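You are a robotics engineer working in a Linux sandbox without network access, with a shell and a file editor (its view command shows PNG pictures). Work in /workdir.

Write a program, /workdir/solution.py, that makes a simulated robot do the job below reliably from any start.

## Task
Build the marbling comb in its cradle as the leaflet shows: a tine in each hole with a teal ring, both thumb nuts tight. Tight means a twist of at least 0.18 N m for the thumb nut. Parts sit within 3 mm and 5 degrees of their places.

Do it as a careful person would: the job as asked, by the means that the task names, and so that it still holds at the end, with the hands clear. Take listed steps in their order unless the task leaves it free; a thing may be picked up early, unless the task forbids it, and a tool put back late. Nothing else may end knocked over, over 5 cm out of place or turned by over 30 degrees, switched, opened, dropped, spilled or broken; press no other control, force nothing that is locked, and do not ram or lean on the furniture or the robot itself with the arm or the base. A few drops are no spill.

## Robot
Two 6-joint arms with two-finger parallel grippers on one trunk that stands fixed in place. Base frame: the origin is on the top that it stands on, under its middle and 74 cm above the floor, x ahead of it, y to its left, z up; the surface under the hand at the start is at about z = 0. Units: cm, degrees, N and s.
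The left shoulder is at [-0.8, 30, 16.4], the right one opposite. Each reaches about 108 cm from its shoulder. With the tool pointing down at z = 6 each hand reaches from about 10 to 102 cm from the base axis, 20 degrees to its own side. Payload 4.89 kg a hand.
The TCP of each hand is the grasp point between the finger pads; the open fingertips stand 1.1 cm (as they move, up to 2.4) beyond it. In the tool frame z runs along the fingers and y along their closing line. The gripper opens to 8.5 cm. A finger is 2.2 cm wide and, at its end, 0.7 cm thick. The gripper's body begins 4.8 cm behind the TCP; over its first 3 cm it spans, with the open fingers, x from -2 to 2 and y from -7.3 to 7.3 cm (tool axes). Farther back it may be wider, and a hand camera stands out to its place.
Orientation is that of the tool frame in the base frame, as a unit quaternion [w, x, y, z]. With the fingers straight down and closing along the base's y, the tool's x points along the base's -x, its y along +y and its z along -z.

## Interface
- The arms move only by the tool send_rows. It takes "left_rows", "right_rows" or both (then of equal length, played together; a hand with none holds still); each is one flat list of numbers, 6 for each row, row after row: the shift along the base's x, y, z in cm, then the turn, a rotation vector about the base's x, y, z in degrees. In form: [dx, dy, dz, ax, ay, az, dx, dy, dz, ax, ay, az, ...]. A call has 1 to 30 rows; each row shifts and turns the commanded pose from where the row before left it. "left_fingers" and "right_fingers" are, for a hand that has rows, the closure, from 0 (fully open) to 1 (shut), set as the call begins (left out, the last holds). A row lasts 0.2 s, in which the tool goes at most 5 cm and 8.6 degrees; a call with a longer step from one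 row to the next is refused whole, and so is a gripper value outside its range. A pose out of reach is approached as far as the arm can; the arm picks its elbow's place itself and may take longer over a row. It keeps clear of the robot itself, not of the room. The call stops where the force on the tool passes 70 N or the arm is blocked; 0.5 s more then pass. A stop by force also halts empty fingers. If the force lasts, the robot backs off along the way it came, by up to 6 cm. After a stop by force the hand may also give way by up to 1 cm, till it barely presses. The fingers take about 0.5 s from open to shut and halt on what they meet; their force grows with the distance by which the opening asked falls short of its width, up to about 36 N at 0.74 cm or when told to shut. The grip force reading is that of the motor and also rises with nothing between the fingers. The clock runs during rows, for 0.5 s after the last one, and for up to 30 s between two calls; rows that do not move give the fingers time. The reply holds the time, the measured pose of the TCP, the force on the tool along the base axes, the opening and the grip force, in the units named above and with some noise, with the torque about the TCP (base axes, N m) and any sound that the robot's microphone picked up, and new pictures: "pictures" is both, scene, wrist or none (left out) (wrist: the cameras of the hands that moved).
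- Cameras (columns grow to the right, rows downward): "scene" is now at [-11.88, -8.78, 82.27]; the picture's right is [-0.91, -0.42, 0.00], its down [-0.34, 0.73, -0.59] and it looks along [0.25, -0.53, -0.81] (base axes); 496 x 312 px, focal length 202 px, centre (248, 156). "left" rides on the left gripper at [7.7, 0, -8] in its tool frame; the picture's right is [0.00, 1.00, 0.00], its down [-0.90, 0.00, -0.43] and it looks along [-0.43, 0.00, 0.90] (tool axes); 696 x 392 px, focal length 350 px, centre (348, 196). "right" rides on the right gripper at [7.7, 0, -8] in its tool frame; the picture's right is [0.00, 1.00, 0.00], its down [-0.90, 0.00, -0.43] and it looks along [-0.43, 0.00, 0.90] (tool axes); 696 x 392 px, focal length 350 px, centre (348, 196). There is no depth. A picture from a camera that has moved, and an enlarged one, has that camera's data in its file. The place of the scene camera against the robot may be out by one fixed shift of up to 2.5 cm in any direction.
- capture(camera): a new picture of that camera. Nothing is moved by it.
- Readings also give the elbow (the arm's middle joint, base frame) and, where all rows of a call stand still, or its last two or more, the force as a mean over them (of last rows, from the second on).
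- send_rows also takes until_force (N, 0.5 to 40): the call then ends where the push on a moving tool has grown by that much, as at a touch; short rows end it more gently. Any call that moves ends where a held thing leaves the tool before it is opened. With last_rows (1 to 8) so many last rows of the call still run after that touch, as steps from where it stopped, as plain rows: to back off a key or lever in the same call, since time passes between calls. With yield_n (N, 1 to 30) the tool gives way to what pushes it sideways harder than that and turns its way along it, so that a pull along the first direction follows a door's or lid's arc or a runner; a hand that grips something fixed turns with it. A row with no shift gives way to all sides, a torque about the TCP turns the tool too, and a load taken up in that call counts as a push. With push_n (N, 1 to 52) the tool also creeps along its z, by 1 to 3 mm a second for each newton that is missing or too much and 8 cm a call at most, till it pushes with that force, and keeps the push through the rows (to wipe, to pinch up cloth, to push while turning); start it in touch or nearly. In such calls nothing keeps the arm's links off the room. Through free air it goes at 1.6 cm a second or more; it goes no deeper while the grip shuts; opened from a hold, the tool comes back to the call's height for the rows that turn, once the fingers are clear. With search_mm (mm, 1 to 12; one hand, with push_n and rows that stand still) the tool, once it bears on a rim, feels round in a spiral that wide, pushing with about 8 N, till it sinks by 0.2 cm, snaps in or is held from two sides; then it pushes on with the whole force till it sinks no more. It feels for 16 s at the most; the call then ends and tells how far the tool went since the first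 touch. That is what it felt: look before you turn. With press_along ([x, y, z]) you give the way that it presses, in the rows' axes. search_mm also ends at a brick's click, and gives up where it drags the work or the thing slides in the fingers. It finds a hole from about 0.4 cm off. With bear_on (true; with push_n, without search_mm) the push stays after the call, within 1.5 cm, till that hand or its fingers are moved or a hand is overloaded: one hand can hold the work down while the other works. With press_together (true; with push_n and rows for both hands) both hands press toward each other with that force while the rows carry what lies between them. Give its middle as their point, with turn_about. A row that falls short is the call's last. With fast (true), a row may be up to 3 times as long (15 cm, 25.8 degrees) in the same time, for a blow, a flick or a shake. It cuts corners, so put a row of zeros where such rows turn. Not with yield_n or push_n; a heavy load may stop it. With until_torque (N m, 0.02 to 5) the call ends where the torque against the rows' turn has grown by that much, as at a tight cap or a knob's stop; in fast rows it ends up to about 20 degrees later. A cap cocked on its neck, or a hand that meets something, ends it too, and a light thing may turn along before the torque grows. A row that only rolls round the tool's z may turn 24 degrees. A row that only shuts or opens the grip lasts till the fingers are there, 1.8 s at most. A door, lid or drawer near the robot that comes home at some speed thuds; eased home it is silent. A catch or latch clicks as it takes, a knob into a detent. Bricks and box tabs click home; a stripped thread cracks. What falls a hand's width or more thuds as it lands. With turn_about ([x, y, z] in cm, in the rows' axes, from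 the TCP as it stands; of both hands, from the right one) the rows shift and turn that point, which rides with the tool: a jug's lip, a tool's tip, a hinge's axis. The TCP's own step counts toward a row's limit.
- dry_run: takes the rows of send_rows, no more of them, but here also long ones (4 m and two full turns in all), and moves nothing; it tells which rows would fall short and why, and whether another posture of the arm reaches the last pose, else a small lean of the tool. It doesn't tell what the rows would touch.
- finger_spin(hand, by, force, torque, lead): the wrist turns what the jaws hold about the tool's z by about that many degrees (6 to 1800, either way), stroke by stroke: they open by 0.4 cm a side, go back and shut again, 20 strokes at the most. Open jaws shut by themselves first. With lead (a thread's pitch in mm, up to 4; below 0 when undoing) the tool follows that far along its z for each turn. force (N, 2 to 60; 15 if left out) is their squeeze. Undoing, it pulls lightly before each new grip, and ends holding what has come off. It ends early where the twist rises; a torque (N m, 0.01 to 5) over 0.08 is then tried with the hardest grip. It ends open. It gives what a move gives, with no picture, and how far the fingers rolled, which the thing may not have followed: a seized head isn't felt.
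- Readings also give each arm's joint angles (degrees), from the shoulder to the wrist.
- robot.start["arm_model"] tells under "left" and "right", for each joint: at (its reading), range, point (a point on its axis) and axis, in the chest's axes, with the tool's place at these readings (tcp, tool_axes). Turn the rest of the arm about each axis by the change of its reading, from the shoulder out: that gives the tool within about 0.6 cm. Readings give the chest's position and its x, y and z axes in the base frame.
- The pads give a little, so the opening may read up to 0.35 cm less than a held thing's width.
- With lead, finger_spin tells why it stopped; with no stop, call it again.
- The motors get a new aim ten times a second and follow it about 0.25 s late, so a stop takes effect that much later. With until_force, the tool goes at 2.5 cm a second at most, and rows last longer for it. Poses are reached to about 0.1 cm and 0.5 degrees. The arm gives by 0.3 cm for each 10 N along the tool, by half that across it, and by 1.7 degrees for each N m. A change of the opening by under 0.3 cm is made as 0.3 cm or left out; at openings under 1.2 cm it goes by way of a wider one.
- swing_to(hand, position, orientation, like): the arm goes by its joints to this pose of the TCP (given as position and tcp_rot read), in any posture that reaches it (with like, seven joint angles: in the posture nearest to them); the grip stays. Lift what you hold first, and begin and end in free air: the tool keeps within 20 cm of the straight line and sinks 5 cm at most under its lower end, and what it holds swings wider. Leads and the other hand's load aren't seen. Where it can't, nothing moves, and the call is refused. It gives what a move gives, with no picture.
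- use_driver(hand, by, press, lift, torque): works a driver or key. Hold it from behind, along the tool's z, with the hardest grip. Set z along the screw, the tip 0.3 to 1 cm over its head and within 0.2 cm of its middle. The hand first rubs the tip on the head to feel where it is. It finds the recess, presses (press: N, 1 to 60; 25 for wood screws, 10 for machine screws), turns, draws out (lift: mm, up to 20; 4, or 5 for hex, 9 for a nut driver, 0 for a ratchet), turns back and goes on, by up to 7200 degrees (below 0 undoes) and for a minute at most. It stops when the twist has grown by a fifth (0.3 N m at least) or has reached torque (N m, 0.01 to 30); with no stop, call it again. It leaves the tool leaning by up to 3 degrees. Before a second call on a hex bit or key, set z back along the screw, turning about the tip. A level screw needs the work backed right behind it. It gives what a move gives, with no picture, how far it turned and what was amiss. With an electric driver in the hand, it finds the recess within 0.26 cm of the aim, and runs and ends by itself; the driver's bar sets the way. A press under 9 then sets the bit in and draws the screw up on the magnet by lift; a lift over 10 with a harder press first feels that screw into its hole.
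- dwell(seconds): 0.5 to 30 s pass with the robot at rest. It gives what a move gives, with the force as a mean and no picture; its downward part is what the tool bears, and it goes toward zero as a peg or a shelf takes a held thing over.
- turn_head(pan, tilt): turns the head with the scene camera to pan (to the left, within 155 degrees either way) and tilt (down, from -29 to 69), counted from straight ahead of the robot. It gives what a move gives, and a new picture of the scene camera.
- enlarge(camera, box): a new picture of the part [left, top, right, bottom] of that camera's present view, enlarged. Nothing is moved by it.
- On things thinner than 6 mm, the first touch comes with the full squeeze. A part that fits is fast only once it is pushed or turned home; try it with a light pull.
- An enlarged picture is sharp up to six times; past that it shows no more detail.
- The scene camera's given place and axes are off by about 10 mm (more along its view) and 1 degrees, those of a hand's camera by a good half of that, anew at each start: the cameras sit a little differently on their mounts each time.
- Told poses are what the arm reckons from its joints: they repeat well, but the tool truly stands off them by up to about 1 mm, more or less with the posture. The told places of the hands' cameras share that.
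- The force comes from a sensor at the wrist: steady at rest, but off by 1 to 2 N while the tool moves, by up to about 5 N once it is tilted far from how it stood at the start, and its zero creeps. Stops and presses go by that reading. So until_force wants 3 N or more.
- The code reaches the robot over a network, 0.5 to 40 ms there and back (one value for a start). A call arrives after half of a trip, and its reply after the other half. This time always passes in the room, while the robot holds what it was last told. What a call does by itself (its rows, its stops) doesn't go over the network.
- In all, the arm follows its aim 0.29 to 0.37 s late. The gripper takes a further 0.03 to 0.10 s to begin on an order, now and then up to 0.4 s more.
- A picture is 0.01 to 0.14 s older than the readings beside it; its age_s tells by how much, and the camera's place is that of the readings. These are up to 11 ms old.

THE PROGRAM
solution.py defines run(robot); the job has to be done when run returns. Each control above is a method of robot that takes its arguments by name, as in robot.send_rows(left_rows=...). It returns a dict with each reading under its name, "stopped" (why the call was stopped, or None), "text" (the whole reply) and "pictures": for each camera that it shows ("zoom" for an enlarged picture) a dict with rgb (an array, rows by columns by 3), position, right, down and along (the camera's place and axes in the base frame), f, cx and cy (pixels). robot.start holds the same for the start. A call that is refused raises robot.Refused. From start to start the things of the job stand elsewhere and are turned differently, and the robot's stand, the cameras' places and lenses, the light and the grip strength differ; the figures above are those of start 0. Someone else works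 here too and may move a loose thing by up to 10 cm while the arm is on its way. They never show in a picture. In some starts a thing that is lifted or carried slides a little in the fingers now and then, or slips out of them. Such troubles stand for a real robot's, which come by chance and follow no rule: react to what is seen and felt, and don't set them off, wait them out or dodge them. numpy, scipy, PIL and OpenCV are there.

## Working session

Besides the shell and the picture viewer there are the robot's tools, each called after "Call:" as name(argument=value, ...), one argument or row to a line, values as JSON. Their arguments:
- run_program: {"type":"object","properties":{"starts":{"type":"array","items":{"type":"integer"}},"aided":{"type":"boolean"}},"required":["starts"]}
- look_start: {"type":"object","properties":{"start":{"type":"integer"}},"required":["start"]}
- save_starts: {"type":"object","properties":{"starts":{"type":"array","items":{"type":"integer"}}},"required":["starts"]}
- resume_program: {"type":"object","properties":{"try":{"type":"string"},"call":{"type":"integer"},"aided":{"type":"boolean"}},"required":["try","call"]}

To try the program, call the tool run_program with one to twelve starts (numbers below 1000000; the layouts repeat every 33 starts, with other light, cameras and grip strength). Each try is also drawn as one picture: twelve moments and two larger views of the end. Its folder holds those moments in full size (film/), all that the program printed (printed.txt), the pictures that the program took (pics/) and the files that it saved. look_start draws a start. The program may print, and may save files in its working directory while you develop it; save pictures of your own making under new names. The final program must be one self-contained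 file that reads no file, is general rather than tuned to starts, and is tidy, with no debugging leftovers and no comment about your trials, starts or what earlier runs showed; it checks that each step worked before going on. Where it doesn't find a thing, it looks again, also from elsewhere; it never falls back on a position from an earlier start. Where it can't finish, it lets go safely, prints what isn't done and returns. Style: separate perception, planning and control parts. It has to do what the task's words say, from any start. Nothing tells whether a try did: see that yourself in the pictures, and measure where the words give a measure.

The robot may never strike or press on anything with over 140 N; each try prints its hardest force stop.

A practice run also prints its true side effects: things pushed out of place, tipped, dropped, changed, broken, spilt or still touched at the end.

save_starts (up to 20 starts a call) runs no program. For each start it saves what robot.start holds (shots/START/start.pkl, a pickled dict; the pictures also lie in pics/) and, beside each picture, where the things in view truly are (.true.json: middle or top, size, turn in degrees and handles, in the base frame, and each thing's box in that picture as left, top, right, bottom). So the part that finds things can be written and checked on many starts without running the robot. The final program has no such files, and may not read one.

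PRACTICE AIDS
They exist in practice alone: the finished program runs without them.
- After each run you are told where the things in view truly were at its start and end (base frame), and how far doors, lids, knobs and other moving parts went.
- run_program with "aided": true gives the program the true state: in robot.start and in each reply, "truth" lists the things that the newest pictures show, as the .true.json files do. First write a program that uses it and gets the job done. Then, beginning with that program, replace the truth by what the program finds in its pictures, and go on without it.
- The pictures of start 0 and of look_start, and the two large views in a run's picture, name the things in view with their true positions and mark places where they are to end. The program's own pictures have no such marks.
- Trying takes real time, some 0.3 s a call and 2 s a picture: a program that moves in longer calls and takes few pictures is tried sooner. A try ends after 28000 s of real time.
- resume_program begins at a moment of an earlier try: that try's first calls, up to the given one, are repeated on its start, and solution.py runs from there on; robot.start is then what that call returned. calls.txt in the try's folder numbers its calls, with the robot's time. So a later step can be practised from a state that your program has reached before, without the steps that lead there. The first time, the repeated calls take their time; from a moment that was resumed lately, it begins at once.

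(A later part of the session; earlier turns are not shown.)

```bash
cd /workdir/dev; R=../runs/070_start622; tail -52 $R/trace.txt | grep -v "dry_run$" | cut -c1-200; for s in 598 601; do grep -B9 "falls short" ../runs/070_start$s/trace.txt | cut -c1-200; grep "screw" ../runs/070_start$s/trace.txt; done; grep -B12 "fingers missed" ../runs/070_start610/trace.txt | cut -c1-200
```

```text
567 746.2 send_rows r n30 d[71.79 -16.58 1.85 -15.63 -31.08 -210.96]  p[47.14 -32.38 38.51] F[2.1 -0.1 0.8] T[0.01 0.18 -0.17] o4.14 g0.1 
568 750.5 send_rows r n18 d[3.71 -33.31 -26.69 -16.55 -2.94 -66.4]  p[50.9 -65.65 11.84] F[3.0 0.2 1.7] T[0.0 0.19 -0.13] o4.14 g0.0 
## 750 carry handle bar right 0 7.9 [ 42.1 -68.   -0. ] [ 20.6 -41.    7.2]
569 750.5 capture
##    refit handle bar 1.0 0.83 [ 0.   -0.04 -0.    0.   -0.   -0.01]
570 752.2 send_rows r n5 d[-2.03 -0.6 -3.38 0.2 -0.06 0.02]  p[48.85 -66.25 8.53] F[3.2 0.1 1.2] T[0.0 0.26 -0.14] o4.14 g0.1 
571 752.2 capture
##    refit handle bar 1.0 0.74 [ 0.02 -0.01 -0.    0.   -0.    0.  ]
572 755.1 send_rows r n6 d[-2.53 -0.68 -4.31 0.2 -0.06 0.02] {'until_force': 7} p[46.34 -66.94 4.23] F[3.2 0.3 1.6] T[-0.01 0.24 -0.12] o4.14 g0.1 
573 756.0 send_rows r n1 d[-0.02 0.01 -0.01 -0.17 0.26 0.12]  p[46.32 -66.86 4.23] F[3.1 0.5 1.2] T[-0.04 0.23 -0.1] o4.14 g0.0 
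574 756.8 send_rows r n1 d[0.0 -0.07 -0.01 -0.27 -0.37 -0.08]  p[46.26 -66.96 4.11] F[2.7 0.1 1.1] T[0.01 0.21 -0.12] o4.14 g0.1 
575 757.7 send_rows r n1 d[0.06 0.03 0.11 0.19 0.05 0.02]  p[46.35 -66.88 4.24] F[3.4 0.0 1.0] T[0.02 0.29 -0.15] o4.14 g0.0 
576 759.0 send_rows r n1 d[0.0 0.0 0.0 0.0 0.0 0.0] {'right_fingers': 1.0} p[46.35 -66.88 4.24] F[3.5 0.0 1.2] T[0.03 0.3 -0.15] o2.18 g19.5 
577 761.4 send_rows r n9 d[0.0 0.0 7.5 0.0 0.0 0.0]  p[46.35 -66.88 11.8] F[2.7 0.1 -0.4] T[0.01 0.19 -0.13] o2.18 g19.4 
578 761.4 capture
##    held 0.84 0.38 [ 0.    0.01  0.11 -0.21  0.21  0.02]
580 763.3 send_rows r n20 d[-19.82 30.44 8.11 -0.68 -0.55 75.1]  p[47.51 -61.68 26.77] F[3.0 0.2 1.1] T[0.01 0.25 -0.18] o0.0 g16.3 stopped in row 5 (right hand): the held thing left the tool; the com
## Trying again, as the part slipped from the right hand.
581 764.6 send_rows r n1 d[0.0 0.0 0.0 0.0 0.0 0.0] {'right_fingers': 0.51} p[47.52 -61.71 26.8] F[3.1 -0.2 0.8] T[0.04 0.26 -0.21] o4.25 g0.1 
582 767.1 send_rows r n9 d[4.24 1.98 7.68 0.0 0.0 0.0]  p[51.71 -59.65 34.42] F[2.8 -0.4 1.1] T[0.07 0.22 -0.22] o4.25 g0.1 
584 771.4 send_rows r n17 d[10.04 -2.54 -2.37 69.72 -23.55 77.67]  p[61.72 -62.24 32.03] F[0.2 1.0 1.2] T[-0.17 0.02 0.01] o4.25 g0.0 
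585 771.4 capture
587 777.4 send_rows r n21 d[7.53 -16.43 0.02 -15.94 -1.03 119.33]  p[69.25 -78.61 32.07] F[1.9 -0.4 0.5] T[0.06 0.17 -0.16] o4.25 g0.0 
588 777.4 capture
590 783.7 send_rows r n22 d[-11.74 30.84 -0.48 14.77 -32.05 -146.73]  p[57.54 -47.84 31.59] F[0.2 -0.2 -0.1] T[0.03 0.04 0.01] o4.25 g0.0 
591 783.7 capture
593 789.8 send_rows r n21 d[-14.84 -11.86 0.46 1.95 28.42 117.55]  p[42.73 -59.68 32.11] F[2.9 0.1 0.8] T[0.0 0.29 -0.16] o4.25 g0.1 
594 789.8 capture
##    lead [ 45.  -60.    0.6] 0.79
596 792.8 send_rows r n7 d[-8.15 2.99 -15.65 -0.05 -0.15 29.89]  p[34.54 -56.68 16.43] F[2.5 -0.7 1.5] T[0.14 0.21 -0.2] o4.25 g0.1 
597 792.8 capture
598 792.8 enlarge
600 795.8 send_rows r n7 d[1.32 -1.29 0.03 -0.01 0.3 -29.9]  p[35.89 -57.99 16.47] F[2.3 0.3 0.8] T[-0.03 0.22 -0.11] o4.25 g0.0 
601 795.8 capture
602 795.8 enlarge
##    laid 1.3 147 0.79 111 False 1.0 0.71
##    located [ 44.9  -60.34   3.  ] 146.8
## A step failed, as no hand can carry the handle bar.
## A step failed, as no hand can carry the handle bar.
## A step failed, as no hand can carry the handle bar.
## A step failed, as no hand can carry the handle bar.
604 826.9 send_rows r n27 d[-60.52 42.24 20.2 15.72 -17.71 92.17]  p[-24.68 -15.74 36.69] F[0.3 0.1 0.2] T[-0.02 0.04 0.0] o4.25 g0.0 
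## Not done: lay the handle bar, start the nuts, tighten the nuts.
## END 826.9 cpu 126
410 694.4 enlarge
##    nut 1.0 [-0.03  0.18  0.14 -0.13  0.02  0.  ]
411 699.0 send_rows l n9 d[-1.29 -2.96 -8.36 0.02 0.07 -0.35] {'until_force': 8} p[20.65 -45.96 11.9] F[0.3 -0.9 -1.0] T[0.06 0.08 -0.05] o3.8 g0.0 
412 701.1 send_rows l n8 d[-0.34 0.0 0.0 -0.0 0.0 45.0]  p[20.38 -45.94 11.85] F[0.3 -1.5 -1.3] T[0.11 0.02 -0.01] o3.8 g0.0 
413 702.8 send_rows l n5 d[-0.08 0.05 0.02 0.07 -0.38 9.42]  p[20.38 -45.94 11.85] F[0.1 -1.4 -1.3] T[0.08 0.0 0.02] o3.8 g0.1 
414 704.5 send_rows l n5 d[-0.08 0.05 0.02 0.07 -0.38 9.42]  p[20.38 -45.94 11.85] F[0.3 -1.1 -1.7] T[0.04 0.03 0.0] o3.8 g0.1 
415 706.3 send_rows l n5 d[-0.08 0.05 0.02 0.07 -0.38 9.42]  p[20.38 -45.94 11.85] F[0.1 -1.7 -1.6] T[0.12 -0.01 0.02] o3.8 g0.0 
416 708.4 send_rows l n7 d[0.26 0.05 0.02 -0.08 -0.39 -35.58]  p[20.65 -45.87 11.89] F[-0.1 -1.9 -1.0] T[0.18 0.0 -0.03] o3.8 g0.1 
417 710.9 send_rows l n9 d[1.28 3.09 8.32 0.07 0.27 -0.13]  p[21.92 -42.81 20.23] F[0.1 -1.9 -0.9] T[0.18 0.03 -0.07] o3.8 g0.1 
## A step failed, as the left hand falls short of its aim.
## 478 screw left 180.0 2.0
## 694 screw left 90.0 6.7
## 714 screw left 45.0 7.4
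## 1139 screw left 180.0 2.0
## 1282 screw left 45.0 7.4
## 1335 screw left 180.0 2.0
## 1412 screw left 45.0 7.4
## 1439 screw left 180.0 2.0
## 1557 screw left 45.0 7.4
## 1621 screw left 180.0 2.0
630 1071.6 send_rows l n4 d[0.05 -0.03 -0.0 0.0 -0.0 -7.5]  p[20.81 -45.93 11.48] F[-0.7 0.1 -0.2] T[-0.12 0.0 0.01] o2.4 g23.6 
##    steps [ 0.03  0.01 -0.01 -0.01  0.04  0.05] [2.4, 2.4, 2.4, 2.4, 2.4, 2.4, 2.4]
631 1072.6 send_rows l n1 d[0.0 0.0 0.0 0.0 0.0 0.0] {'left_fingers': 0.55} p[20.81 -45.93 11.48] F[-0.1 0.7 -0.1] T[-0.11 0.01 0.0] o3.84 g0.0 
632 1074.9 send_rows l n8 d[-0.34 0.04 0.0 0.0 -0.0 45.0]  p[20.54 -45.82 11.53] F[1.6 1.5 -0.1] T[-0.2 0.24 -0.12] o3.84 g0.0 
633 1076.0 send_rows l n2 d[-0.05 -0.01 -0.26 -0.18 -0.02 2.26]  p[20.53 -45.82 11.53] F[1.6 1.5 0.1] T[-0.18 0.23 -0.13] o3.84 g0.1 
634 1077.0 send_rows l n2 d[-0.04 -0.01 -0.26 -0.18 -0.02 2.26]  p[20.53 -45.82 11.53] F[1.7 1.5 0.1] T[-0.18 0.25 -0.13] o3.84 g0.0 
635 1078.1 send_rows l n2 d[-0.04 -0.01 -0.26 -0.18 -0.02 2.26]  p[20.53 -45.82 11.53] F[1.5 1.4 0.1] T[-0.18 0.22 -0.12] o3.84 g0.1 
636 1080.3 send_rows l n8 d[0.3 -0.05 0.0 -0.18 0.05 -42.74]  p[20.78 -45.87 11.56] F[0.2 0.3 0.0] T[-0.05 0.04 -0.03] o3.84 g0.0 
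637 1082.8 send_rows l n9 d[1.73 2.92 8.31 0.12 -0.03 0.07]  p[22.49 -43.01 19.8] F[-0.2 0.1 -0.5] T[-0.04 -0.01 -0.02] o3.84 g0.0 
## A step failed, as the left hand falls short of its aim.
## 530 screw left 180.0 2.0
## 745 screw left 90.0 6.5
## 1085 screw left 45.0 7.3
## 1140 screw left 180.0 2.0
## 1290 screw left 45.0 7.3
35 74.6 send_rows r n19 d[11.45 -56.08 -6.8 8.5 -8.64 39.21]  p[43.41 -78.33 13.0] F[0.3 0.4 0.2] T[-0.05 0.04 0.0] o4.2 g0.1 
## 75 carry handle bar right 0 4.5 [ 42.2 -81.7   0. ] [ 38. -34.   0.]
36 74.6 capture
##    refit handle bar 1.0 1.0 [-0.    0.16  0.   -0.    0.   -0.03]
37 76.4 send_rows r n5 d[-0.0 0.17 -3.99 0.09 0.07 0.12]  p[43.4 -78.16 8.99] F[0.5 -0.1 0.0] T[0.03 0.07 0.01] o4.2 g0.1 
38 76.4 capture
##    refit handle bar 1.0 0.86 [ 0.    0.03  0.    0.   -0.    0.  ]
39 79.2 send_rows r n6 d[0.01 0.02 -4.98 0.25 0.04 0.12] {'until_force': 7} p[43.44 -78.12 3.98] F[0.0 0.0 0.5] T[0.02 -0.01 0.01] o4.2 g0.1 
40 80.1 send_rows r n1 d[-0.03 -0.02 0.03 -0.41 -0.01 0.12]  p[43.43 -78.1 3.97] F[0.3 0.1 0.1] T[-0.01 0.04 0.01] o4.2 g0.1 
41 80.9 send_rows r n1 d[-0.02 -0.04 0.04 0.07 -0.09 -0.29]  p[43.4 -78.21 4.08] F[0.1 0.1 -0.2] T[-0.01 0.02 0.0] o4.2 g0.1 
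42 81.8 send_rows r n1 d[0.01 0.07 -0.07 0.16 -0.03 0.12]  p[43.41 -78.09 3.97] F[0.2 0.0 0.0] T[-0.01 0.02 0.0] o4.2 g0.1 
43 82.8 send_rows r n1 d[0.0 0.0 0.0 0.0 0.0 0.0] {'right_fingers': 1.0} p[43.31 -78.09 3.97] F[0.4 -0.3 -0.1] T[0.05 0.04 0.0] o0.0 g21.6 
## Trying again, as the fingers missed the handle bar.
```

```bash
cd /workdir/dev; for r in ../runs/06[5679]_* ../runs/070_*; do [ -f $r/trace.txt ] && echo $(basename $r) $(grep -c "falls short" $r/trace.txt) $(grep " screw " $r/trace.txt | awk '{print $4,$5,$6}' | sort -u | tr '\n' '|'); done | awk '{k=$0; sub(/^[^ ]* /,"",k); c[k]=c[k]" "substr($1,10)} END {for (k in c) print k, c[k]}' | sort; cat parts/46_checks.py parts/47_locate.py; sed -n 306,335p ../runs/070_start607/trace.txt | grep -v dry_run | cut -c1-150
```

```text
0  504 515 543 548 588 607 622
0 left 135.0 2.6|left 45.0 12.9|  509 613
0 left 135.0 2.6|right 37.5 12.4|right 45.0 12.7|  561
0 left 135.0 2.6|right 37.5 12.5|right 45.0 12.6|  514
0 left 135.0 2.6|right 37.5 12.6|right 45.0 12.7|  526
0 left 135.0 2.6|right 45.0 12.4|  625
0 left 180.0 2.0|left 45.0 7.4|  499 502 543 576
0 left 180.0 2.0|left 45.0 7.8|  619
0 left 180.0 2.0|left 45.0 7.9|  498 500 503 505 506 507 511 512 513 517 519 520 521 522 523 524 525 527 567 585 591 595 610
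0 left 180.0 2.0|left 45.0 8.0|  496 497 501 508 516 537 564 570 573 579 582 604 616
0 left 180.0 2.0|right 180.0 2.0|  518
0 left 180.0 2.6|right 37.5 12.6|right 45.0 12.6|  528
1 left 180.0 2.0|left 45.0 7.3|left 90.0 6.5|  601
1 left 180.0 2.0|left 45.0 7.4|left 90.0 6.7|  598
2 left 180.0 2.0|left 45.0 7.4|left 90.0 6.9|  510
def ringed_holes(view, spine):
    """The holes that have a teal ring, or None if the picture does not tell for every hole."""
    rings = np.array([carry(spine.pose, circle(0.52, SPINE_TOP, x, y, 12)) for x, y in HOLES])
    seen = view.sees(rings)
    teal = (view.sample(view.paint("teal"), view.project(rings)) * seen).sum(1) / np.maximum(seen.sum(1), 1)
    if (seen.mean(1) < 0.5).any() or (np.abs(teal - 0.3) < 0.1).any():
        return None
    return [hole for hole, share in zip(HOLES, teal) if share > 0.3]


def shows_tine(view, pose, boxes):
    """Whether a tine's bare metal head shows where that pose puts it; None if the place is out of sight."""
    inside = np.concatenate([circle(0.3, z, count=8) for z in (SHANK + 0.3, TINE_TOP)])
    if view.sees(carry(pose, inside), boxes).mean() < 0.7:
        return None
    head = fit([view], TINE, pose, 0.25, np.array([0.12, 0.12, 0.1, 0.5, 0.5, 1e-3]), boxes, shift(), TINE.solids[:1])
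    pixels = view.project(carry(head.pose, inside))
    grey, light = view.sample(view.paint("grey"), pixels).mean(), view.sample(view.light, pixels).mean()
    print("   tine?", round(head.shown, 2), round(grey, 2), round(light, 2))
    return grey > 0.6 and head.shown + min(abs(light), 0.3) > 0.6


def fit_held(view, kind, tool, held):
    """Where a held part sits in the fingers: about as before, or else slid and swivelled between the pads."""
    across = unit(held[1, :3] * [1, 1, 0])
    pivot = frame(np.stack([np.cross(across, UP), across, UP], 1), carry(inverse(held), [PADS])[0])

    def attempt(slip, error, freedom):
        found = fit([view], kind, tool @ held @ pivot @ slip @ inverse(pivot), error, freedom, pivot=pivot)
        if kind in (TINE, BAR):  # one stretch of them looks like another, but for the tine's tip and the bar's holes
            x, y, z = np.abs(found.traces[0].points.T)
            landmark = found.traces[0].agrees(found.pose)[z < 0.4 if kind is TINE else (x > 9.5) & (y < 1)]
            found.shown *= 0.7 + 0.3 * landmark.sum() / max(len(landmark), 1)
        return found

    for aslant in {TINE: (0, 3, -3), NUT: (0,)}.get(kind, ()):
        snug = attempt(turn(x=aslant), 0.25, AS_GRIPPED)
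        change = step_between(tool @ held @ pivot @ turn(x=aslant), snug.pose @ pivot)
        if snug.shown > 0.8 and norm(change[:3]) < 0.3 and norm(change[3:]) < 3.5:
            return snug
    best = attempt(np.eye(4), 0.8 if kind.period else 0.3, SLID)
    if best.shown < 0.8:
        x, z, swivel = grid((-0.5, 0, 0.5), (-0.4, 0.2) if kind.period else (0,), (-16, -10, -4, 4, 10, 16))
        fits = [best] + [attempt(slip, 0.4, SLID) for slip in shift(x, 0, z) @ turn(y=swivel)]
        best = max(fits, key=lambda f: (f.shown + 0.08 * (f is fits[0])) * min(f.in_view, fits[0].in_view))
    return best

def leads(view, kind, things):
    """Rough poses, each with its score, at which a picture may show a thing: on the table or on top of another."""
    boxes = [box for thing in things for box in thing.boxes()]
    found = Painting(view, kind, boxes).proposals(8)
    for box in [box for box in boxes if 2 < box.half[0] * box.half[1] < 100 and tilt_of(box.pose) < 10]:
        z = box.pose[2, 3] + box.half[2]
        found += Painting(view, kind, boxes, z).proposals(
            2, lambda seeds: box.distance(seeds * [1, 1, 0] + z * UP) < (kind.size if kind.period else 1.0))
    return [(pose, score) for pose, score in found if not in_conflict(kind, pose, view, things)]


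def match_tine(views, close_ups, guess, spread, boxes):
    """Fits a loose tine.  Its shank mirrors the room and has no steady outline, so the paints have to vouch for it."""
    paintings = [Painting(view, TINE, boxes, origin(guess @ inverse(LYING))[2]) for view in views]
    pose = match_paints(paintings, guess, spread)
    head, shank, *clutter = np.mean([list(painting.shares(pose @ inverse(LYING))) for painting in paintings], 0)
    edges = fit(close_ups, TINE, pose, 0.25, spread * [0.4, 0.4, 0.4, 0, 0, 0] + 1e-3, boxes, solids=TINE.solids[:1])
    print("   tine shown", np.round([head, shank, *clutter, edges.shown], 2))
    return replace(edges, pose=edges.pose if edges.shown > 0.7 else pose, shown=min(head, shank) - 0.4 * sum(clutter))


def slide(views, close_ups, kind, guess, boxes):
    """Fits a loose thing that may only have slid and turned on what it lies on."""
    if kind is TINE and tilt_of(guess) < 170:
        return match_tine(views, close_ups, guess, np.array([0.6, 0.6, 0, 0, 0, 7]), boxes)
    return fit(close_ups, kind, guess, 0.6, ON_TABLE / 5, boxes)


def refit(view, kind, pose, boxes):
    """A loose thing's pose, if the picture shows it about where that pose puts it."""
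    found = slide([view], [view], kind, pose, boxes)
    print("   refit", kind.name, round(found.shown, 2), round(found.in_view, 2), step_between(pose, found.pose).round(2))
    return found.pose if found.shown >= (0.35 if kind is TINE else 0.7) and found.in_view >= 0.25 else None


def tumble(views, close_ups, kind, guess, boxes):
    """Fits of a thing that may lie in any way near the guess."""
    if kind is TINE:
        return [match_tine(views, close_ups, guess, np.array([0.6, 0.6, 0.7, 9, 9, 9]), boxes)]
    paintings = [Painting(view, kind, boxes, guess[2, 3]) for view in views]
    pose = match_paints(paintings, guess, np.array([0.6, 0.6, 0.7, 4, 4, 4]) * np.repeat([1, kind.period > 0], 3))
    starts = pose @ shift(z=kind.marks[0].points[0, 2] - 0.3) @ kind.tumbles @ shift(*-kind.middle(np.eye(4)))
    error, freedom = min(kind.size / 3, 1.3), ANY_WAY * [1, 1, 1, 3, 3, 3]
    return [fit(close_ups, kind, start, error, freedom, boxes) for start in starts]


def laid_down(kind, pose, tilt):
    """The nearest pose with that tilt in which the thing lies on the table."""
    heading = turn(z=np.degrees(np.arctan2(pose[1, 2], pose[0, 2])))
    spin = yaw_of(inverse(heading @ turn(y=tilt_of(pose))) @ pose) if kind.period else 0.0
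    turned = heading @ turn(y=tilt) @ turn(z=spin)
    pose = shift(*kind.middle(pose) - kind.middle(turned)) @ turned
    return shift(z=-kind.lowest(pose)) @ pose


def one_by_one(found, boxes):
    """A fit as each of its pictures bears it out alone, since the camera's place is a little off for each."""
    if found.kind is TINE:
        return found
    fits = [fit([t.view], found.kind, found.pose, 0.15, JUST_SHIFTED, boxes) for t in found.traces]
    weights = [t.telling.sum() + 1e-6 for t in found.traces]
    return replace(found, shown=np.average([f.shown for f in fits], weights=weights))


def locate(views, close_ups, kind, guess, boxes):
    """A thing's pose near the guess, if these pictures from several sides agree on one.

    It is taken to lie flat on the table, unless another pose fits far better, or a little and has a prop.
    """
    def merit(found):
        agreeing = np.concatenate([t.agrees(found.pose) for t in found.traces] + [[0]]).mean() * (kind.period > 0)
        return (found.shown + 0.3 * agreeing) * min(found.in_view / 0.5, 1) * (kind.lowest(found.pose) > -0.5)

    def best_of(fits):
        return max((one_by_one(found, boxes) for found in fits), key=merit)

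    free = best_of(tumble(views, close_ups, kind, guess, boxes))
    twins = free.pose @ kind.boxes[0].pose @ turn(x=[0, 180] if kind.period else [0]) @ inverse(kind.boxes[0].pose)
    laid = best_of(slide(views, close_ups, kind, laid_down(kind, pose, tilt), boxes)
                   for pose, tilt in product(twins, kind.tilts))
    centres, radii = kind.rods.moved(free.pose).spheres()
    propped = min((box.distance(centres) - radii).min() for box in boxes) < 0.3 and (
        abs(tilt_of(free.pose) - tilt_of(laid.pose)) > 5 or kind.lowest(free.pose) > 0.4)
    best = free if merit(free) > merit(laid) + (0.02 if propped else 0.2) else laid
    print("   laid", round(merit(free), 2), round(tilt_of(free.pose)), round(merit(laid), 2), round(tilt_of(laid.pose)), propped, round(best.shown, 2), round(best.in_view, 2))
    if best.shown < kind.chance or best.in_view < 0.4:
        return None
    return shift(z=max(0.0, -kind.lowest(best.pose))) @ best.pose
227 342.7 send_rows l n10 d[1.57 30.02 -1.49 0.77 0.71 19.37]  p[22.83 -6.23 16.54] F[-1.2 -0.1 0.2] T[0.0 -0.19 0.0] o2.36 g0.0 
## 343 carry tine left 0 0.7 [22.8 -6.3  0.4] [ 19.6 -33.5   1.4]
228 342.7 capture
##    refit tine holder 0.67 1.0 [ 0.01 -0.06 -0.   -0.   -0.    0.37]
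## Trying again, as the tine holder is not where it was.
229 343.6 send_rows l n1 d[0.0 0.0 0.0 0.0 0.0 0.0] {'left_fingers': 0.72} p[22.83 -6.25 16.54] F[-0.9 -0.4 -0.2] T[0.04 -0.15 -0.01] o2.36 g0.0 
230 346.1 send_rows l n9 d[0.03 0.0 9.0 0.0 0.0 0.0]  p[22.81 -6.19 25.54] F[0.3 0.7 0.2] T[-0.1 0.04 -0.03] o2.36 g0.0 
232 348.6 send_rows l n5 d[-2.25 3.81 0.15 6.89 2.98 10.67]  p[20.59 -2.43 25.68] F[-0.4 -0.2 1.3] T[0.0 -0.09 -0.05] o2.36 g0.1 
233 348.6 capture
##    lead [22.3 -6.   1.4] 0.81
235 351.5 send_rows l n6 d[2.36 2.81 -10.5 -0.15 0.05 -0.13]  p[22.95 0.31 15.19] F[-1.1 0.2 0.4] T[-0.06 -0.17 -0.04] o2.36 g0.1 
236 351.5 capture
237 351.5 enlarge
239 356.8 send_rows l n18 d[1.66 -2.04 -0.01 -4.98 -0.02 119.79]  p[24.58 -1.73 15.21] F[0.0 1.1 0.5] T[-0.15 0.0 0.0] o2.36 g0.0 
240 356.8 capture
241 356.8 enlarge
##    laid 1.01 2 0.99 0 False 1.0 0.38
243 365.3 send_rows l n30 d[1.12 1.82 -2.29 -21.43 -6.47 -230.91]  p[25.74 0.1 13.0] F[-0.3 -0.2 0.3] T[0.0 -0.08 -0.04] o2.36 g0.1 
244 366.6 send_rows l n3 d[0.03 0.06 -0.06 -1.11 0.21 -7.02]  p[25.79 0.17 12.87] F[0.2 0.0 -0.1] T[-0.02 0.0 -0.03] o2.36 g0.0 
245 366.6 capture
246 366.6 enlarge
##    laid 0.99 1 1.0 0 False 1.0 0.39
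248 371.3 send_rows l n6 d[1.14 -5.3 12.82 0.17 -17.94 -0.14]  p[26.91 -5.14 25.71] F[-0.1 1.2 0.6] T[-0.17 0.02 -0.05] o2.36 g0.0 
249 371.3 capture
```

```bash
cd /workdir/dev; wc -l parts/*; cat final.py; cat parts/70_job.py
```

```text
   204 parts/10_geometry.py
   139 parts/20_robot.py
   342 parts/30_parts.py
   317 parts/40_perception.py
   118 parts/45_stock.py
    47 parts/46_checks.py
    88 parts/47_locate.py
   486 parts/50_planning.py
   228 parts/60_control.py
   695 parts/70_job.py
  2664 total
import re,subprocess,ast
subprocess.run(['sh','/workdir/dev/build.sh'])
out=[]
for line in open('/workdir/dev/sol.py').read().split('\n'):
    s=line.strip()
    if s.startswith('print("   ') or re.match(r'print\(f"\{(self\.)?body\.state\[.time.\]',s): continue
    out.append(line)
text='\n'.join(out).rstrip('\n')+'\n'
text=re.sub(r'\n+(def |class |@dataclass|@cache|# ====.*\n# \w.*\n# ====)',lambda m:'\n\n\n'+m.group(1),text)
text=re.sub(r'(@dataclass(\(eq=False\))?|@cache)\n\n\n',r'\1\n',text)
ast.parse(text)
open('/workdir/solution.py','w').write(text)
print(len(text.split('\n')),'lines; longest',max(map(len,text.split('\n'))))
print([l.strip() for l in text.split('\n') if 'print(' in l])
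# =============================================================================
# Job
# =============================================================================

TABLE = dots(np.arange(-8, 81, 4), np.arange(-108, 109, 4), 0)  # where things are looked for
PROBES = 0.16 * np.array([(0, 0), (1, 0), (-1, 0), (0, 1), (0, -1), (2, 0), (-2, 0), (1, 1), (-1, -1), (1, -1), (-1, 1),
                          (3, 0), (-3, 0)])  # where a part is offered, in turn: along the pads and across them
RUN_DOWN = NUT_DOWN + 0.4 * PITCH  # so far a nut turns freely
SNUG_TWIST, TIGHT_TWIST = 0.14, 0.18  # a nut that takes the one has met the bar; a tight one bears the other either way
WANTED_TWIST, LEAST_TWIST = 0.35, 0.22  # a nut is turned up to the one; the other has to do if the fingers slip
RIDING = 0.09  # so far the jaws are forced open as the pads ride over the corners of a nut that stands fast


class Mover:
    """Brings the arms to postures, one at a time, by planned routes that the robot has confirmed."""

    def __init__(self, body, planner):
        self.body, self.planner = body, planner

    def go(self, rig, joints, then=()):
        """Tells whether there was a way to the posture, and on through the further poses."""
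        route = self.planner.route(rig, joints)
        if route is None or not self.body.can_follow(rig.side, route, then):
            print("   no way", route is None, self.body.state["text"][:250] if route is not None else joints.round())
            return False
        self.planner.trail += [(rig.side, stop) for stop in [self.body.joints(rig.side)] + route[:-1]]
        self.body.travel(rig.side, route)
        return True

    def empty(self, side):
        return Rig(side, self.body.opening(side))

    def park(self, side):
        rest = self.planner.rest.get(side)
        return rest is None or swing(self.body.joints(side), rest) < 3 or self.go(self.empty(side), rest)

    def prepare(self, side, opening=None):
        """Gets the other arm out of this one's way, and sets this one's fingers.

        Arms that have boxed each other in first go back the way that they came.
        """
        trail = self.planner.trail[-8:]
        while not (self.park(OTHER[side]) or self.park(side) and self.park(OTHER[side])):
            if not trail:
                raise Failure(f"the {OTHER[side]} arm finds no way to its rest")
            back, joints = trail.pop()
            if (self.planner.room(self.empty(back), joints) >= CLOSE + 1).all():
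                self.go(self.empty(back), joints)
        if opening:
            self.body.open_to(side, opening)

    def look_at(self, points, distance, weights=None, sides=SIDES, unlike=()):
        weights = np.ones(len(points)) if weights is None else weights
        for farther in (1.0, 1.35, 1.8):
            for side, joints in self.planner.viewpoints(sides, points, weights, farther * distance, unlike)[:12]:
                self.prepare(side)
                if self.go(self.empty(side), joints):
                    return self.body.look(side)
        raise Failure("no camera can be brought to the place")


class Scout:
    """Finds the things and keeps the world true to the pictures."""

    def __init__(self, body, world, mover):
        self.body, self.world, self.mover = body, world, mover
        self.examined = None  # the thing that a search has just found

    def likely_places(self):
        """Weights for the table's points: high before the hands, low far from them."""
        middle = np.mean([self.body.robot.start[side + "_position"] for side in SIDES], 0) * [0, 1, 0] + [28, 0, 0]
        weights = np.exp(-norm((TABLE - middle) / [32, 48, 1]) ** 4) + 0.02 * np.exp(-norm(TABLE - middle) / 60)
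        return weights * np.all([norm(TABLE - arm.foot) > 9 for arm in ARMS.values()], 0)

    def survey(self):
        """Looks about till every part is found; then finds the cameras' mounts from closer looks."""
        stock, weights, followed = Stock(), self.likely_places(), []
        views = [self.body.look(side) for side in SIDES]
        for _ in range(16):
            for view in views:
                stock.add(view)
                self.world.things = stock.things()
                weights[view.sees(TABLE, self.world.boxes()) & (norm(TABLE - origin(view.pose)) < 75)] *= 0.15
            if len(self.world.things) == sum(WANTED.values()):
                break
            for box in self.world.boxes():
                weights[box.distance(TABLE) < 1] = 0
            hints = [hint for hint in stock.hints() if all(norm(hint[0] - done) > 3 for done in followed)]
            if hints and len(stock.views) > 3 + 2 * len(followed):
                followed.append(hints[0][0])
                views = [self.mover.look_at(hints[0], 42)]
            else:
                views = [self.mover.look_at(TABLE, 50, weights)]
        else:
            raise Failure("not all parts were found")
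        stock.calibrate(self.body.mounts)
        self.mover.planner.choose_rests()
        for side in sorted(SIDES, key=lambda side: side != views[-1].side):
            self.calibrate(stock, side)
        self.world.bare = stock.bare_table()
        for holder in self.world.all(HOLDER):
            self.world.things += [Thing(TINE, seat.local, holder) for seat in holder_seats(holder)]

    def calibrate(self, stock, side):
        things = [thing for thing in self.world.things if thing.kind.period == 180]
        points = [carry(thing.pose, oblong(*2 * thing.kind.boxes[0].half[:2], 2)) for thing in things]
        weights = np.repeat([3.0 if thing.kind is SPINE else 1.0 for thing in things], 4)
        views = []
        while len(views) < 5:
            views.append(self.mover.look_at(np.concatenate(points), 30, weights, [side], views))
            stock.add(views[-1])
            self.world.things = stock.things()
            doubt = stock.calibrate(self.body.mounts)[side]
            print("   mount", side, self.body.mounts[side].round(2), round(doubt, 3))
            if len(views) > 1 and doubt < 0.05:
                return

    def others(self, thing):
        return self.world.boxes(but=[thing])

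    def confirm(self, thing, view):
        """Fits a thing that stands loose anew, and fails if it is no longer about there."""
        before, found = thing.pose, refit(view, thing.kind, thing.pose, self.others(thing))
        if found is None and thing is self.examined:
            return
        if found is None:
            self.world.lose(thing, thing.middle())
        else:
            thing.put(found)
        if found is None or not same_place(thing.kind, before, found, 1.0):
            raise Moved(f"the {thing.kind.name} is not where it was")

    def as_seen(self, views, seat, guess, boxes=()):
        """The seat's pose by these pictures of its base, which takes out their camera's own small errors."""
        if seat.base is None:
            return guess
        base = fit(views, seat.base.kind, guess @ inverse(seat.local), 0.3, NEARLY_KNOWN,
                   self.others(seat.base) + list(boxes), seat.local @ shift(z=seat.depth))
        print("   base", round(base.shown, 2), round(base.in_view, 2), step_between(guess, base.pose @ seat.local).round(2))
        return base.pose @ seat.local if base.shown > 0.5 else guess

    def sits(self, part, view):
        """Whether the picture shows the part where the world has it."""
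        pose = self.as_seen([view], Seat(part.base, part.local), part.pose)
        if part.base is None:
            found = refit(view, part.kind, pose, self.others(part)) if part.kind.steady(pose) else None
            print("   lies", found is not None and step_between(pose, found).round(2))
            part.put(pose if found is None else found)
            return found is not None
        if part.kind is TINE:
            return shows_tine(view, pose, self.others(part))
        found = fit([view], part.kind, pose, 0.5, ANY_WAY * (1 if part.kind.period else 0.2), self.others(part))
        ends = [(x * part.kind.size * 0.8, 0, 0) for x in (-1, 1)] if part.kind.period else [(0, 0, 0.7)]
        off = carry(found.pose, ends) - carry(pose, ends)
        print("   seated", round(found.shown, 2), round(found.in_view, 2), step_between(pose, found.pose).round(2), off.round(2).ravel())
        return found.shown > 0.55 and norm(off).max() < 0.75 and np.abs(off[:, 2]).max() < 0.4

    def inspect(self, parts):
        """Those of the parts that do not show in their seats, from any of three sides."""
        points, views = np.concatenate([carry(part.pose, part.kind.solids[0].corners) for part in parts]), []
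        while parts and len(views) < 3:
            views.append(self.mover.look_at(points, 26, unlike=views))
            parts = [part for part in parts if not self.sits(part, views[-1])]
        return parts

    def read_rings(self, spine):
        points, views = carry(spine.pose, vec(*np.transpose(HOLES), SPINE_TOP)), []
        while len(views) < 4:
            views.append(self.mover.look_at(points, 24, unlike=views))
            found = fit(views[-1:], SPINE, spine.pose, 0.4, NEARLY_KNOWN, self.others(spine))
            if holes := ringed_holes(views[-1], Thing(SPINE, found.pose)):
                return holes
        raise Failure("the rings could not be read")

    def find(self, part, seats, near):
        """Finds a part whose place is in doubt: near that point, in one of the seats or else lying about."""
        self.world.lose(part, near)
        for supposed in [Thing(part.kind, seat.local, seat.base) for seat in seats
                         if seat.base and norm((origin(seat.pose) - near)[:2]) < 6]:
            points = carry(supposed.pose, part.kind.solids[0].corners)
            with self.world.supposing(added=[supposed]):
                sits = self.sits(supposed, self.mover.look_at(points, 24))
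            if sits:
                self.world.place(part, supposed.base, supposed.local)
                break
        self.search()

    def search(self):
        """Finds the lost things again."""
        for thing, near in list(self.world.lost.items()):
            with self.world.supposing(without=[other for other in self.world.things if other.base is thing]):
                pose = self.hunt(thing.kind, near)
            self.world.place(thing, None, pose)
            self.examined = thing

    def hunt(self, kind, near):
        """Looks round that point and then farther off; the weaker a lead, the later it is followed."""
        cells, boxes = near * [1, 1, 0] + dots(*[np.arange(-45, 46, 2.5)] * 2, 0.6), self.world.boxes()
        gaps = [box.distance(cells) for box in boxes] + [norm(cells - arm.foot) - 7 for arm in ARMS.values()]
        cells = cells[np.min(gaps, 0) > 0.3]
        weights, views, pool, refuted = np.exp(-norm((cells - near)[:, :2]) / 9), [], [], []
        for least in np.linspace(0.72, 0.35, 20):
            views = views[-1:] + [self.mover.look_at(cells, 30 + kind.size, weights, unlike=views[-1:])]
            weights[views[-1].sees(cells, boxes) & (norm(cells - origin(views[-1].pose)) < 48 + kind.size)] *= 0.2
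            pool += [(score - norm(kind.middle(guess) - near) / 200, guess)
                     for guess, score in leads(views[-1], kind, self.world.things)]
            for score, guess in sorted(pool, key=lambda lead: -lead[0]):
                if score > least and all(norm(kind.middle(guess) - place) > 2 for place in refuted):
                    print("   lead", kind.middle(guess).round(1), round(score, 2))
                    if (pose := self.examine(kind, guess)) is not None:
                        return pose
                    refuted.append(kind.middle(guess))
        raise Failure(f"the {kind.name} was not found again")

    def examine(self, kind, guess):
        """The pose of a thing that lies about there, if close pictures from two or three sides show one."""
        views, close_ups = [], []
        while len(views) < 3:
            points = kind.corners(guess)[::5]
            try:
                views.append(self.mover.look_at(points, 21 + kind.size / 2, unlike=views))
            except Failure:
                return None
            close_ups.append(self.body.magnify(views[-1].side, views[-1], np.concatenate([points - 1, points + 1])))
            if len(views) > 1 and (pose := locate(views, close_ups, kind, guess, self.world.boxes())) is not None:
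                print("   located", kind.middle(pose).round(2), round(tilt_of(pose), 1))
                return None if all(in_conflict(kind, pose, view, self.world.things) for view in views) else pose
            again = [lead for lead in leads(views[-1], kind, self.world.things)
                     if norm(kind.middle(lead[0]) - kind.middle(guess)) < 2 + kind.size / 3]
            if not again and len(views) > 1:
                return None
            guess = max(again, key=lambda lead: lead[1], default=[guess])[0]
        return None


class Carrier:
    """Takes parts and puts them in their seats."""

    def __init__(self, body, world, planner, mover, scout):
        self.body, self.world, self.planner, self.mover, self.scout = body, world, planner, mover, scout

    def bring(self, part, seat):
        """Gets the part into the seat, by way of a stop-over if need be."""
        patience = STOP_OVER_COST
        for _ in range(8):
            if self.world.occupant(seat) is part:
                return
            self.clear_way(part)
            if self.carry(part, self.planner.options(part, seat, patience)):
                patience = np.inf
        raise Failure(f"the {part.kind.name} could not be put in its place")

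    def clear_way(self, part):
        """Makes room for a hand at the part: loose things are moved aside, or a tine is drawn into the open."""
        for _ in range(5):
            if self.planner.can_take(part, part.kind.holds):
                return
            for thing in self.planner.blockers(part):
< truncated lines 285-408 >
...) @ pose
        self.world.lose(part, part.middle())
        rise, back = self.planner.way_out(part)
        body.glide(side, shift(z=rise) @ body.pose(side), 0.25)
        if back:
            body.glide(side, body.pose(side) @ shift(z=-back), 0.25)

    def sight(self, rig, seat=None, seat_pose=None):
        """Looks where the part sits in the fingers; given a seat, also gives where that is."""
        body, side, kind = self.body, rig.side, rig.kind
        if not body.holds(side, rig.hold):
            raise Dropped(f"the {kind.name} slipped from the {side} hand")
        if not rig.hold.usual:
            return seat_pose
        views, tool = [body.look(side)], body.pose(side)
        if not kind.period:
            points = [kind.corners(tool @ rig.held)] + ([carry(seat_pose, circle(1.2, seat.depth))] if seat else [])
            views.append(body.magnify(side, views[0], np.concatenate(points)))
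        found = fit_held(views[-1], kind, tool, rig.held)
        print("   held", round(found.shown, 2), round(found.in_view, 2), (step_between(rig.held, inverse(tool) @ found.pose)).round(2))
        if found.shown > 0.5:
            rig.held = inverse(tool) @ found.pose
        return self.scout.as_seen(views, seat, seat_pose, Thing(kind, tool @ rig.held).boxes()) if seat else seat_pose

    def hover(self, rig, seat):
        """Brings the held part over its seat; gives its turn and fall there, and the seat's pose as seen."""
        arm = ARMS[rig.side]
        for turned, fall in self.planner.puts(rig, seat)[:8]:
            down = shift(z=fall) @ seat.pose @ turned
            over = shift(z=seat.depth + HOVER) @ down
            beside = [shift(z=4) @ over @ shift(y=y) for y in (6, -6) if rig.kind.period and seat.base]
            beside.sort(key=lambda pose: -self.planner.room(rig, arm.joints(pose @ inverse(rig.held)))[0])
            for first in beside + [over]:
                tools = np.array([first, over, down]) @ inverse(rig.held)
                joints = arm.joints(tools[0])
                if (self.planner.room(rig, joints) >= CLOSE).all() and self.mover.go(rig, joints, tools[1:]):
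                    return turned, fall, self.sight(rig, seat, seat.pose)
        raise Failure(f"the {rig.kind.name} cannot be brought over its place")

    def put(self, part, rig, seat):
        """Lowers the held part into the seat; if it meets an edge, it is offered again a little to the side."""
        body, side, kind = self.body, rig.side, rig.kind
        self.sight(rig)
        turned, fall, target = self.hover(rig, seat)
        entry = seat.depth - fall
        for along, across in PROBES if seat.depth else PROBES[:1]:
            closing = unit(body.pose(side)[:3, 1] * [1, 1, 0])
            probe = shift(*(along * np.cross(closing, UP) + across * closing + fall * UP))
            for _ in range(3):
                tool = probe @ target @ turned @ inverse(rig.held)
                body.settle(side, shift(z=entry + 1.5) @ tool)
                target = self.sight(rig, None if kind.period else seat, target)
                tool, before = probe @ target @ turned @ inverse(rig.held), tool
                if norm(origin(tool @ rig.held) - origin(before @ rig.held)) < 0.15:
                    break
            body.settle(side, shift(z=entry + 1.5) @ tool)
            press = 0.0 if fall else 0.15
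            short = body.lower(side, shift(z=-press) @ tool, entry + press, kind.touch) - press
            print("   lowered", along, across, round(short, 2), body.wrench(side)[0])
            if short < (max(0.3, entry / 2, entry - 1.2) if seat.depth else 1.2):
                break
            body.glide(side, shift(z=1.5) @ body.pose(side), 0.3)
        else:
            raise Failure(f"the {kind.name} does not go into its place")
        if kind is TINE and not seat.base:  # it rolls at the least push, so it is to come to rest between the pads
            body.set_fingers(side, rig.hold.width + 0.45)
            body.call("dwell", seconds=1.5)
        self.world.place(part, seat.base, seat.local @ turned if kind.period else seat.local)


class Tightener:
    """Screws the nuts down in strokes, turning the hand about the stud."""

    def __init__(self, body, world, planner, mover):
        self.body, self.world, self.planner, self.mover = body, world, planner, mover
        self.failed = []  # strokes that did not work out

    def strokes(self, seat):
        """The best ways to turn the nut on that stud; those that begin like one that has failed come last."""
        def failures(stroke):
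            return sum(failed.side == stroke.side and norm(step_between(failed.grip, stroke.grip)[3:]) < 15
                       for failed in self.failed)

        return sorted(self.planner.strokes(seat)[:16], key=failures)

    def approach(self, nut, stroke):
        self.mover.prepare(stroke.side, NUT.holds[0].opening)
        angles = stroke.arc * np.array([4, 3, 2, 1, 0, 2, 4, 5, 6, 7, 8]) / 8
        tools = shift(*origin(nut.pose)) @ turn(z=-angles) @ stroke.grip
        stand_off = ARMS[stroke.side].joints(tools[0] @ shift(z=-STAND_OFF))
        return self.mover.go(self.mover.empty(stroke.side), stand_off, tools)

    @contextmanager
    def at(self, seat):
        """Brings a hand to the nut on that stud, and takes it away again afterwards."""
        body, nut = self.body, self.world.occupant(seat)
        stroke = next((stroke for stroke in self.strokes(seat) if self.approach(nut, stroke)), None)
        if stroke is None:
            raise Failure("no hand can turn the nut")
        side = stroke.side
        print(f"{body.state['time']:.0f} screw", side, stroke.arc, round(stroke.cost, 1))
        view = body.magnify(side, body.look(side), carry(nut.pose, circle(2.0, 0.7)))
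        found = fit([view], NUT, nut.pose, 0.3, NEARLY_KNOWN, self.world.boxes(but=[nut]))
        print("   nut", round(found.shown, 2), step_between(nut.pose, found.pose).round(2))
        crank = Crank(body, stroke, nut, origin(found.pose if found.shown > 0.6 else nut.pose)[:2])
        try:
            if body.glide(side, crank.tool(crank.angle), 0.3, until_force=8):
                raise Failure("the fingers met something on their way to the nut")
            yield crank
        except Failure:
            self.failed.append(stroke)
            raise
        finally:
            crank.let_go()
            middle = shift(z=max(body.pose(side)[2, 3] - crank.tool(0)[2, 3], 0)) @ crank.tool(stroke.arc / 2)
            body.glide(side, middle)
            body.glide(side, middle @ shift(z=-STAND_OFF), 0.3)

    @staticmethod
    def spin(crank):
        """Spins the nut down to just over the bar, in whole strokes."""
        while (left := FACE * np.round((crank.nut.local[2, 3] - RUN_DOWN) / PITCH * 360 / FACE)) > 0:
            crank.take_hold()
            crank.turn_to(min(crank.arc, left))

    @staticmethod
    def wind(crank, wanted):
        """Turns the nut on till it takes that twist, or till the pads ride over its corners twice running."""
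        twists, slips = [0.0, 0.0], 0
        for _ in range(int(6 * 360 / crank.short_arc)):
            crank.take_hold()
            first, openings = len(twists), [crank.opening()]
            for twist in crank.steps(crank.short_arc, STEP):
                twists.append(twist)
                openings.append(crank.opening())
                if np.mean(twists[-3:]) >= wanted:
                    print("   wound", np.round(twists[first:], 2), openings)
                    return
            print("   steps", np.round(twists[first:], 2), openings)
            slips = slips + 1 if np.ptp(openings) > RIDING and max(twists[first:]) >= LEAST_TWIST else 0
            if slips == 2:
                return
        raise Failure("the nut does not get tight")

    @staticmethod
    def unwind(crank, angle):
        for _ in range(round(angle / crank.short_arc)):
            crank.take_hold(crank.short_arc)
            crank.turn_to(0)

    @staticmethod
    def holds(crank):
        """Whether the nut resists being undone; one that is only jammed on a tipped bar does not."""
        crank.take_hold(crank.short_arc)
        twists, openings = [0.0], [crank.opening()]
        for twist in crank.steps(0, 0.6 * STEP):
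            twists.append(twist)
            openings.append(crank.opening())
            if -np.mean(twists[-2:]) >= TIGHT_TWIST or openings[-1] - min(openings) > RIDING:
                print("   holds", np.round(twists, 2), openings)
                return True
        print("   holds not", np.round(twists, 2), openings)
        return False

    def run_down(self, seat):
        with self.at(seat) as crank:
            self.spin(crank)

    def touch_down(self, seat):
        """Leaves the nut just short of pressing on the bar."""
        with self.at(seat) as crank:
            self.spin(crank)
            crank.tare()
            self.wind(crank, SNUG_TWIST)
            self.unwind(crank, FACE)

    def tighten(self, seat):
        """Tells whether the nut, turned as far as it goes, also holds."""
        with self.at(seat) as crank:
            self.spin(crank)
            crank.tare()
            self.wind(crank, WANTED_TWIST)
            holds = self.holds(crank)
            self.wind(crank, WANTED_TWIST)
            return holds

    def slacken(self, seat, angle):
        with self.at(seat) as crank:
            self.unwind(crank, angle)


class Job:
    def __init__(self, robot):
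        self.body, self.world = Body(robot), World()
        self.planner = Planner(self.body, self.world)
        self.mover = Mover(self.body, self.planner)
        self.scout = Scout(self.body, self.world, self.mover)
        self.carrier = Carrier(self.body, self.world, self.planner, self.mover, self.scout)
        self.tightener = Tightener(self.body, self.world, self.planner, self.mover)
        self.holes = self.jammed = None

    @property
    def spine(self):
        return self.world.all(SPINE)[0]

    def fetch_far_parts(self):
        """The comb will stand in the way of an arm's shoulder; parts out of reach by then are fetched first."""
        cradle = self.world.all(CRADLE)[0]
        spine = Thing(SPINE, spine_seat(cradle).local, cradle)
        bar = Thing(BAR, bar_seat(spine).local, spine)
        nuts = [Thing(NUT, seat.local, spine) for seat in nut_seats(spine)]
        for part in self.world.all(BAR):
            self.fetch(part, [bar_seat(spine)], [spine])
        for part in self.world.all(NUT):
            self.fetch(part, nut_seats(spine), [spine, bar], nuts)
        for part in self.world.all(TINE):
            self.fetch(part, tine_seats(spine, [HOLES[0], HOLES[-1]]), [spine])

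    def fetch(self, part, seats, built, its_like=()):
        """Sees to it that the part can be taken to the seats, once those parts and its like are built in."""
        fetched = False
        for _ in range(6):
            with self.world.supposing_built([*built, *its_like]), self.world.supposing(without=self.world.all(TINE)):
                if self.planner.can_take(part) and (fetched or self.planner.in_reach(part.middle())):
                    return
            self.carrier.clear_way(part)
            moves = self.planner.stop_overs(part, seats, built) or self.planner.rescues(part, seats, built)
            if not moves:
                return
            fetched = self.carrier.carry(part, moves)

    def fill(self, seats, kind):
        """Puts a part of that kind into each of the spine's seats that is empty."""
        while empty := [seat for seat in seats if not self.world.occupant(seat)]:
            loose = [part for part in self.world.all(kind) if part.base is not self.spine]
            self.carrier.bring(*self.planner.pairs(loose, empty)[0])

    def seat_spine(self):
        self.carrier.bring(self.spine, spine_seat(self.world.all(CRADLE)[0]))

    def set_tines(self):
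        self.holes = self.holes or self.scout.read_rings(self.spine)
        seats = tine_seats(self.spine, self.holes)
        if len(seats) > len(self.world.all(TINE)):
            raise Failure("there are more rings than tines")
        self.fill(seats, TINE)
        if astray := self.scout.inspect([self.world.occupant(seat) for seat in seats]):
            self.world.lose(astray[0], astray[0].middle())
            raise Failure("a tine was not in its hole")

    def lay_bar(self):
        self.carrier.bring(self.world.all(BAR)[0], bar_seat(self.spine))

    def studs(self):
        """The nuts' seats, first the one at which a hand has the least room."""
        return sorted(nut_seats(self.spine),
                      key=lambda seat: -min([stroke.cost for stroke in self.planner.strokes(seat)], default=0))

    def start_nuts(self):
        """The easy nut goes down to just over the bar, so that the other one cannot tip it."""
        studs = self.studs()
        self.fill(studs, NUT)
        self.tightener.run_down(studs[1])

    def tighten_nuts(self):
        """One nut only touches down till the other is tight, so that the bar stays level.

        A nut that has jammed on a tipped bar is undone along with the other one, and then leads.
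        """
        first, second = sorted(self.studs(), key=lambda seat: self.world.occupant(seat) is not self.jammed)
        if self.jammed:
            self.tightener.slacken(first, 360)
            self.tightener.slacken(second, 90)
            self.jammed = None
        self.tightener.touch_down(first)
        if loose := [seat for seat in (second, first) if not self.tightener.tighten(seat)]:
            self.jammed = self.world.occupant(loose[0])
            raise Failure("a nut does not hold")
        if astray := self.scout.inspect(self.world.all(BAR) + self.world.all(NUT)):
            raise Failure(f"a {astray[0].kind.name} does not show in its place")

    def steps(self):
        return {"find the parts": self.scout.survey, "fetch the far parts": self.fetch_far_parts,
                "seat the spine": self.seat_spine, "set the tines": self.set_tines, "lay the handle bar": self.lay_bar,
                "start the nuts": self.start_nuts, "tighten the nuts": self.tighten_nuts}

    def succeeds(self, step):
        for _ in range(4):
            try:
                self.scout.search()
                step()
                return True
            except Failure as failure:
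                print(f"A step failed, as {failure}.")
        return False

    def clear_hands(self):
        for side in SIDES * 2:
            try:
                self.mover.park(side)
            except Failure as failure:
                print(f"The {side} arm is not at rest, as {failure}.")


def run(robot):
    job = Job(robot)
    left = job.steps()
    for name, step in job.steps().items():
        if not job.succeeds(step):
            break
        del left[name]
    job.clear_hands()
    print(f"Not done: {', '.join(left)}." if left else "The comb is built and both nuts are tight.")
```

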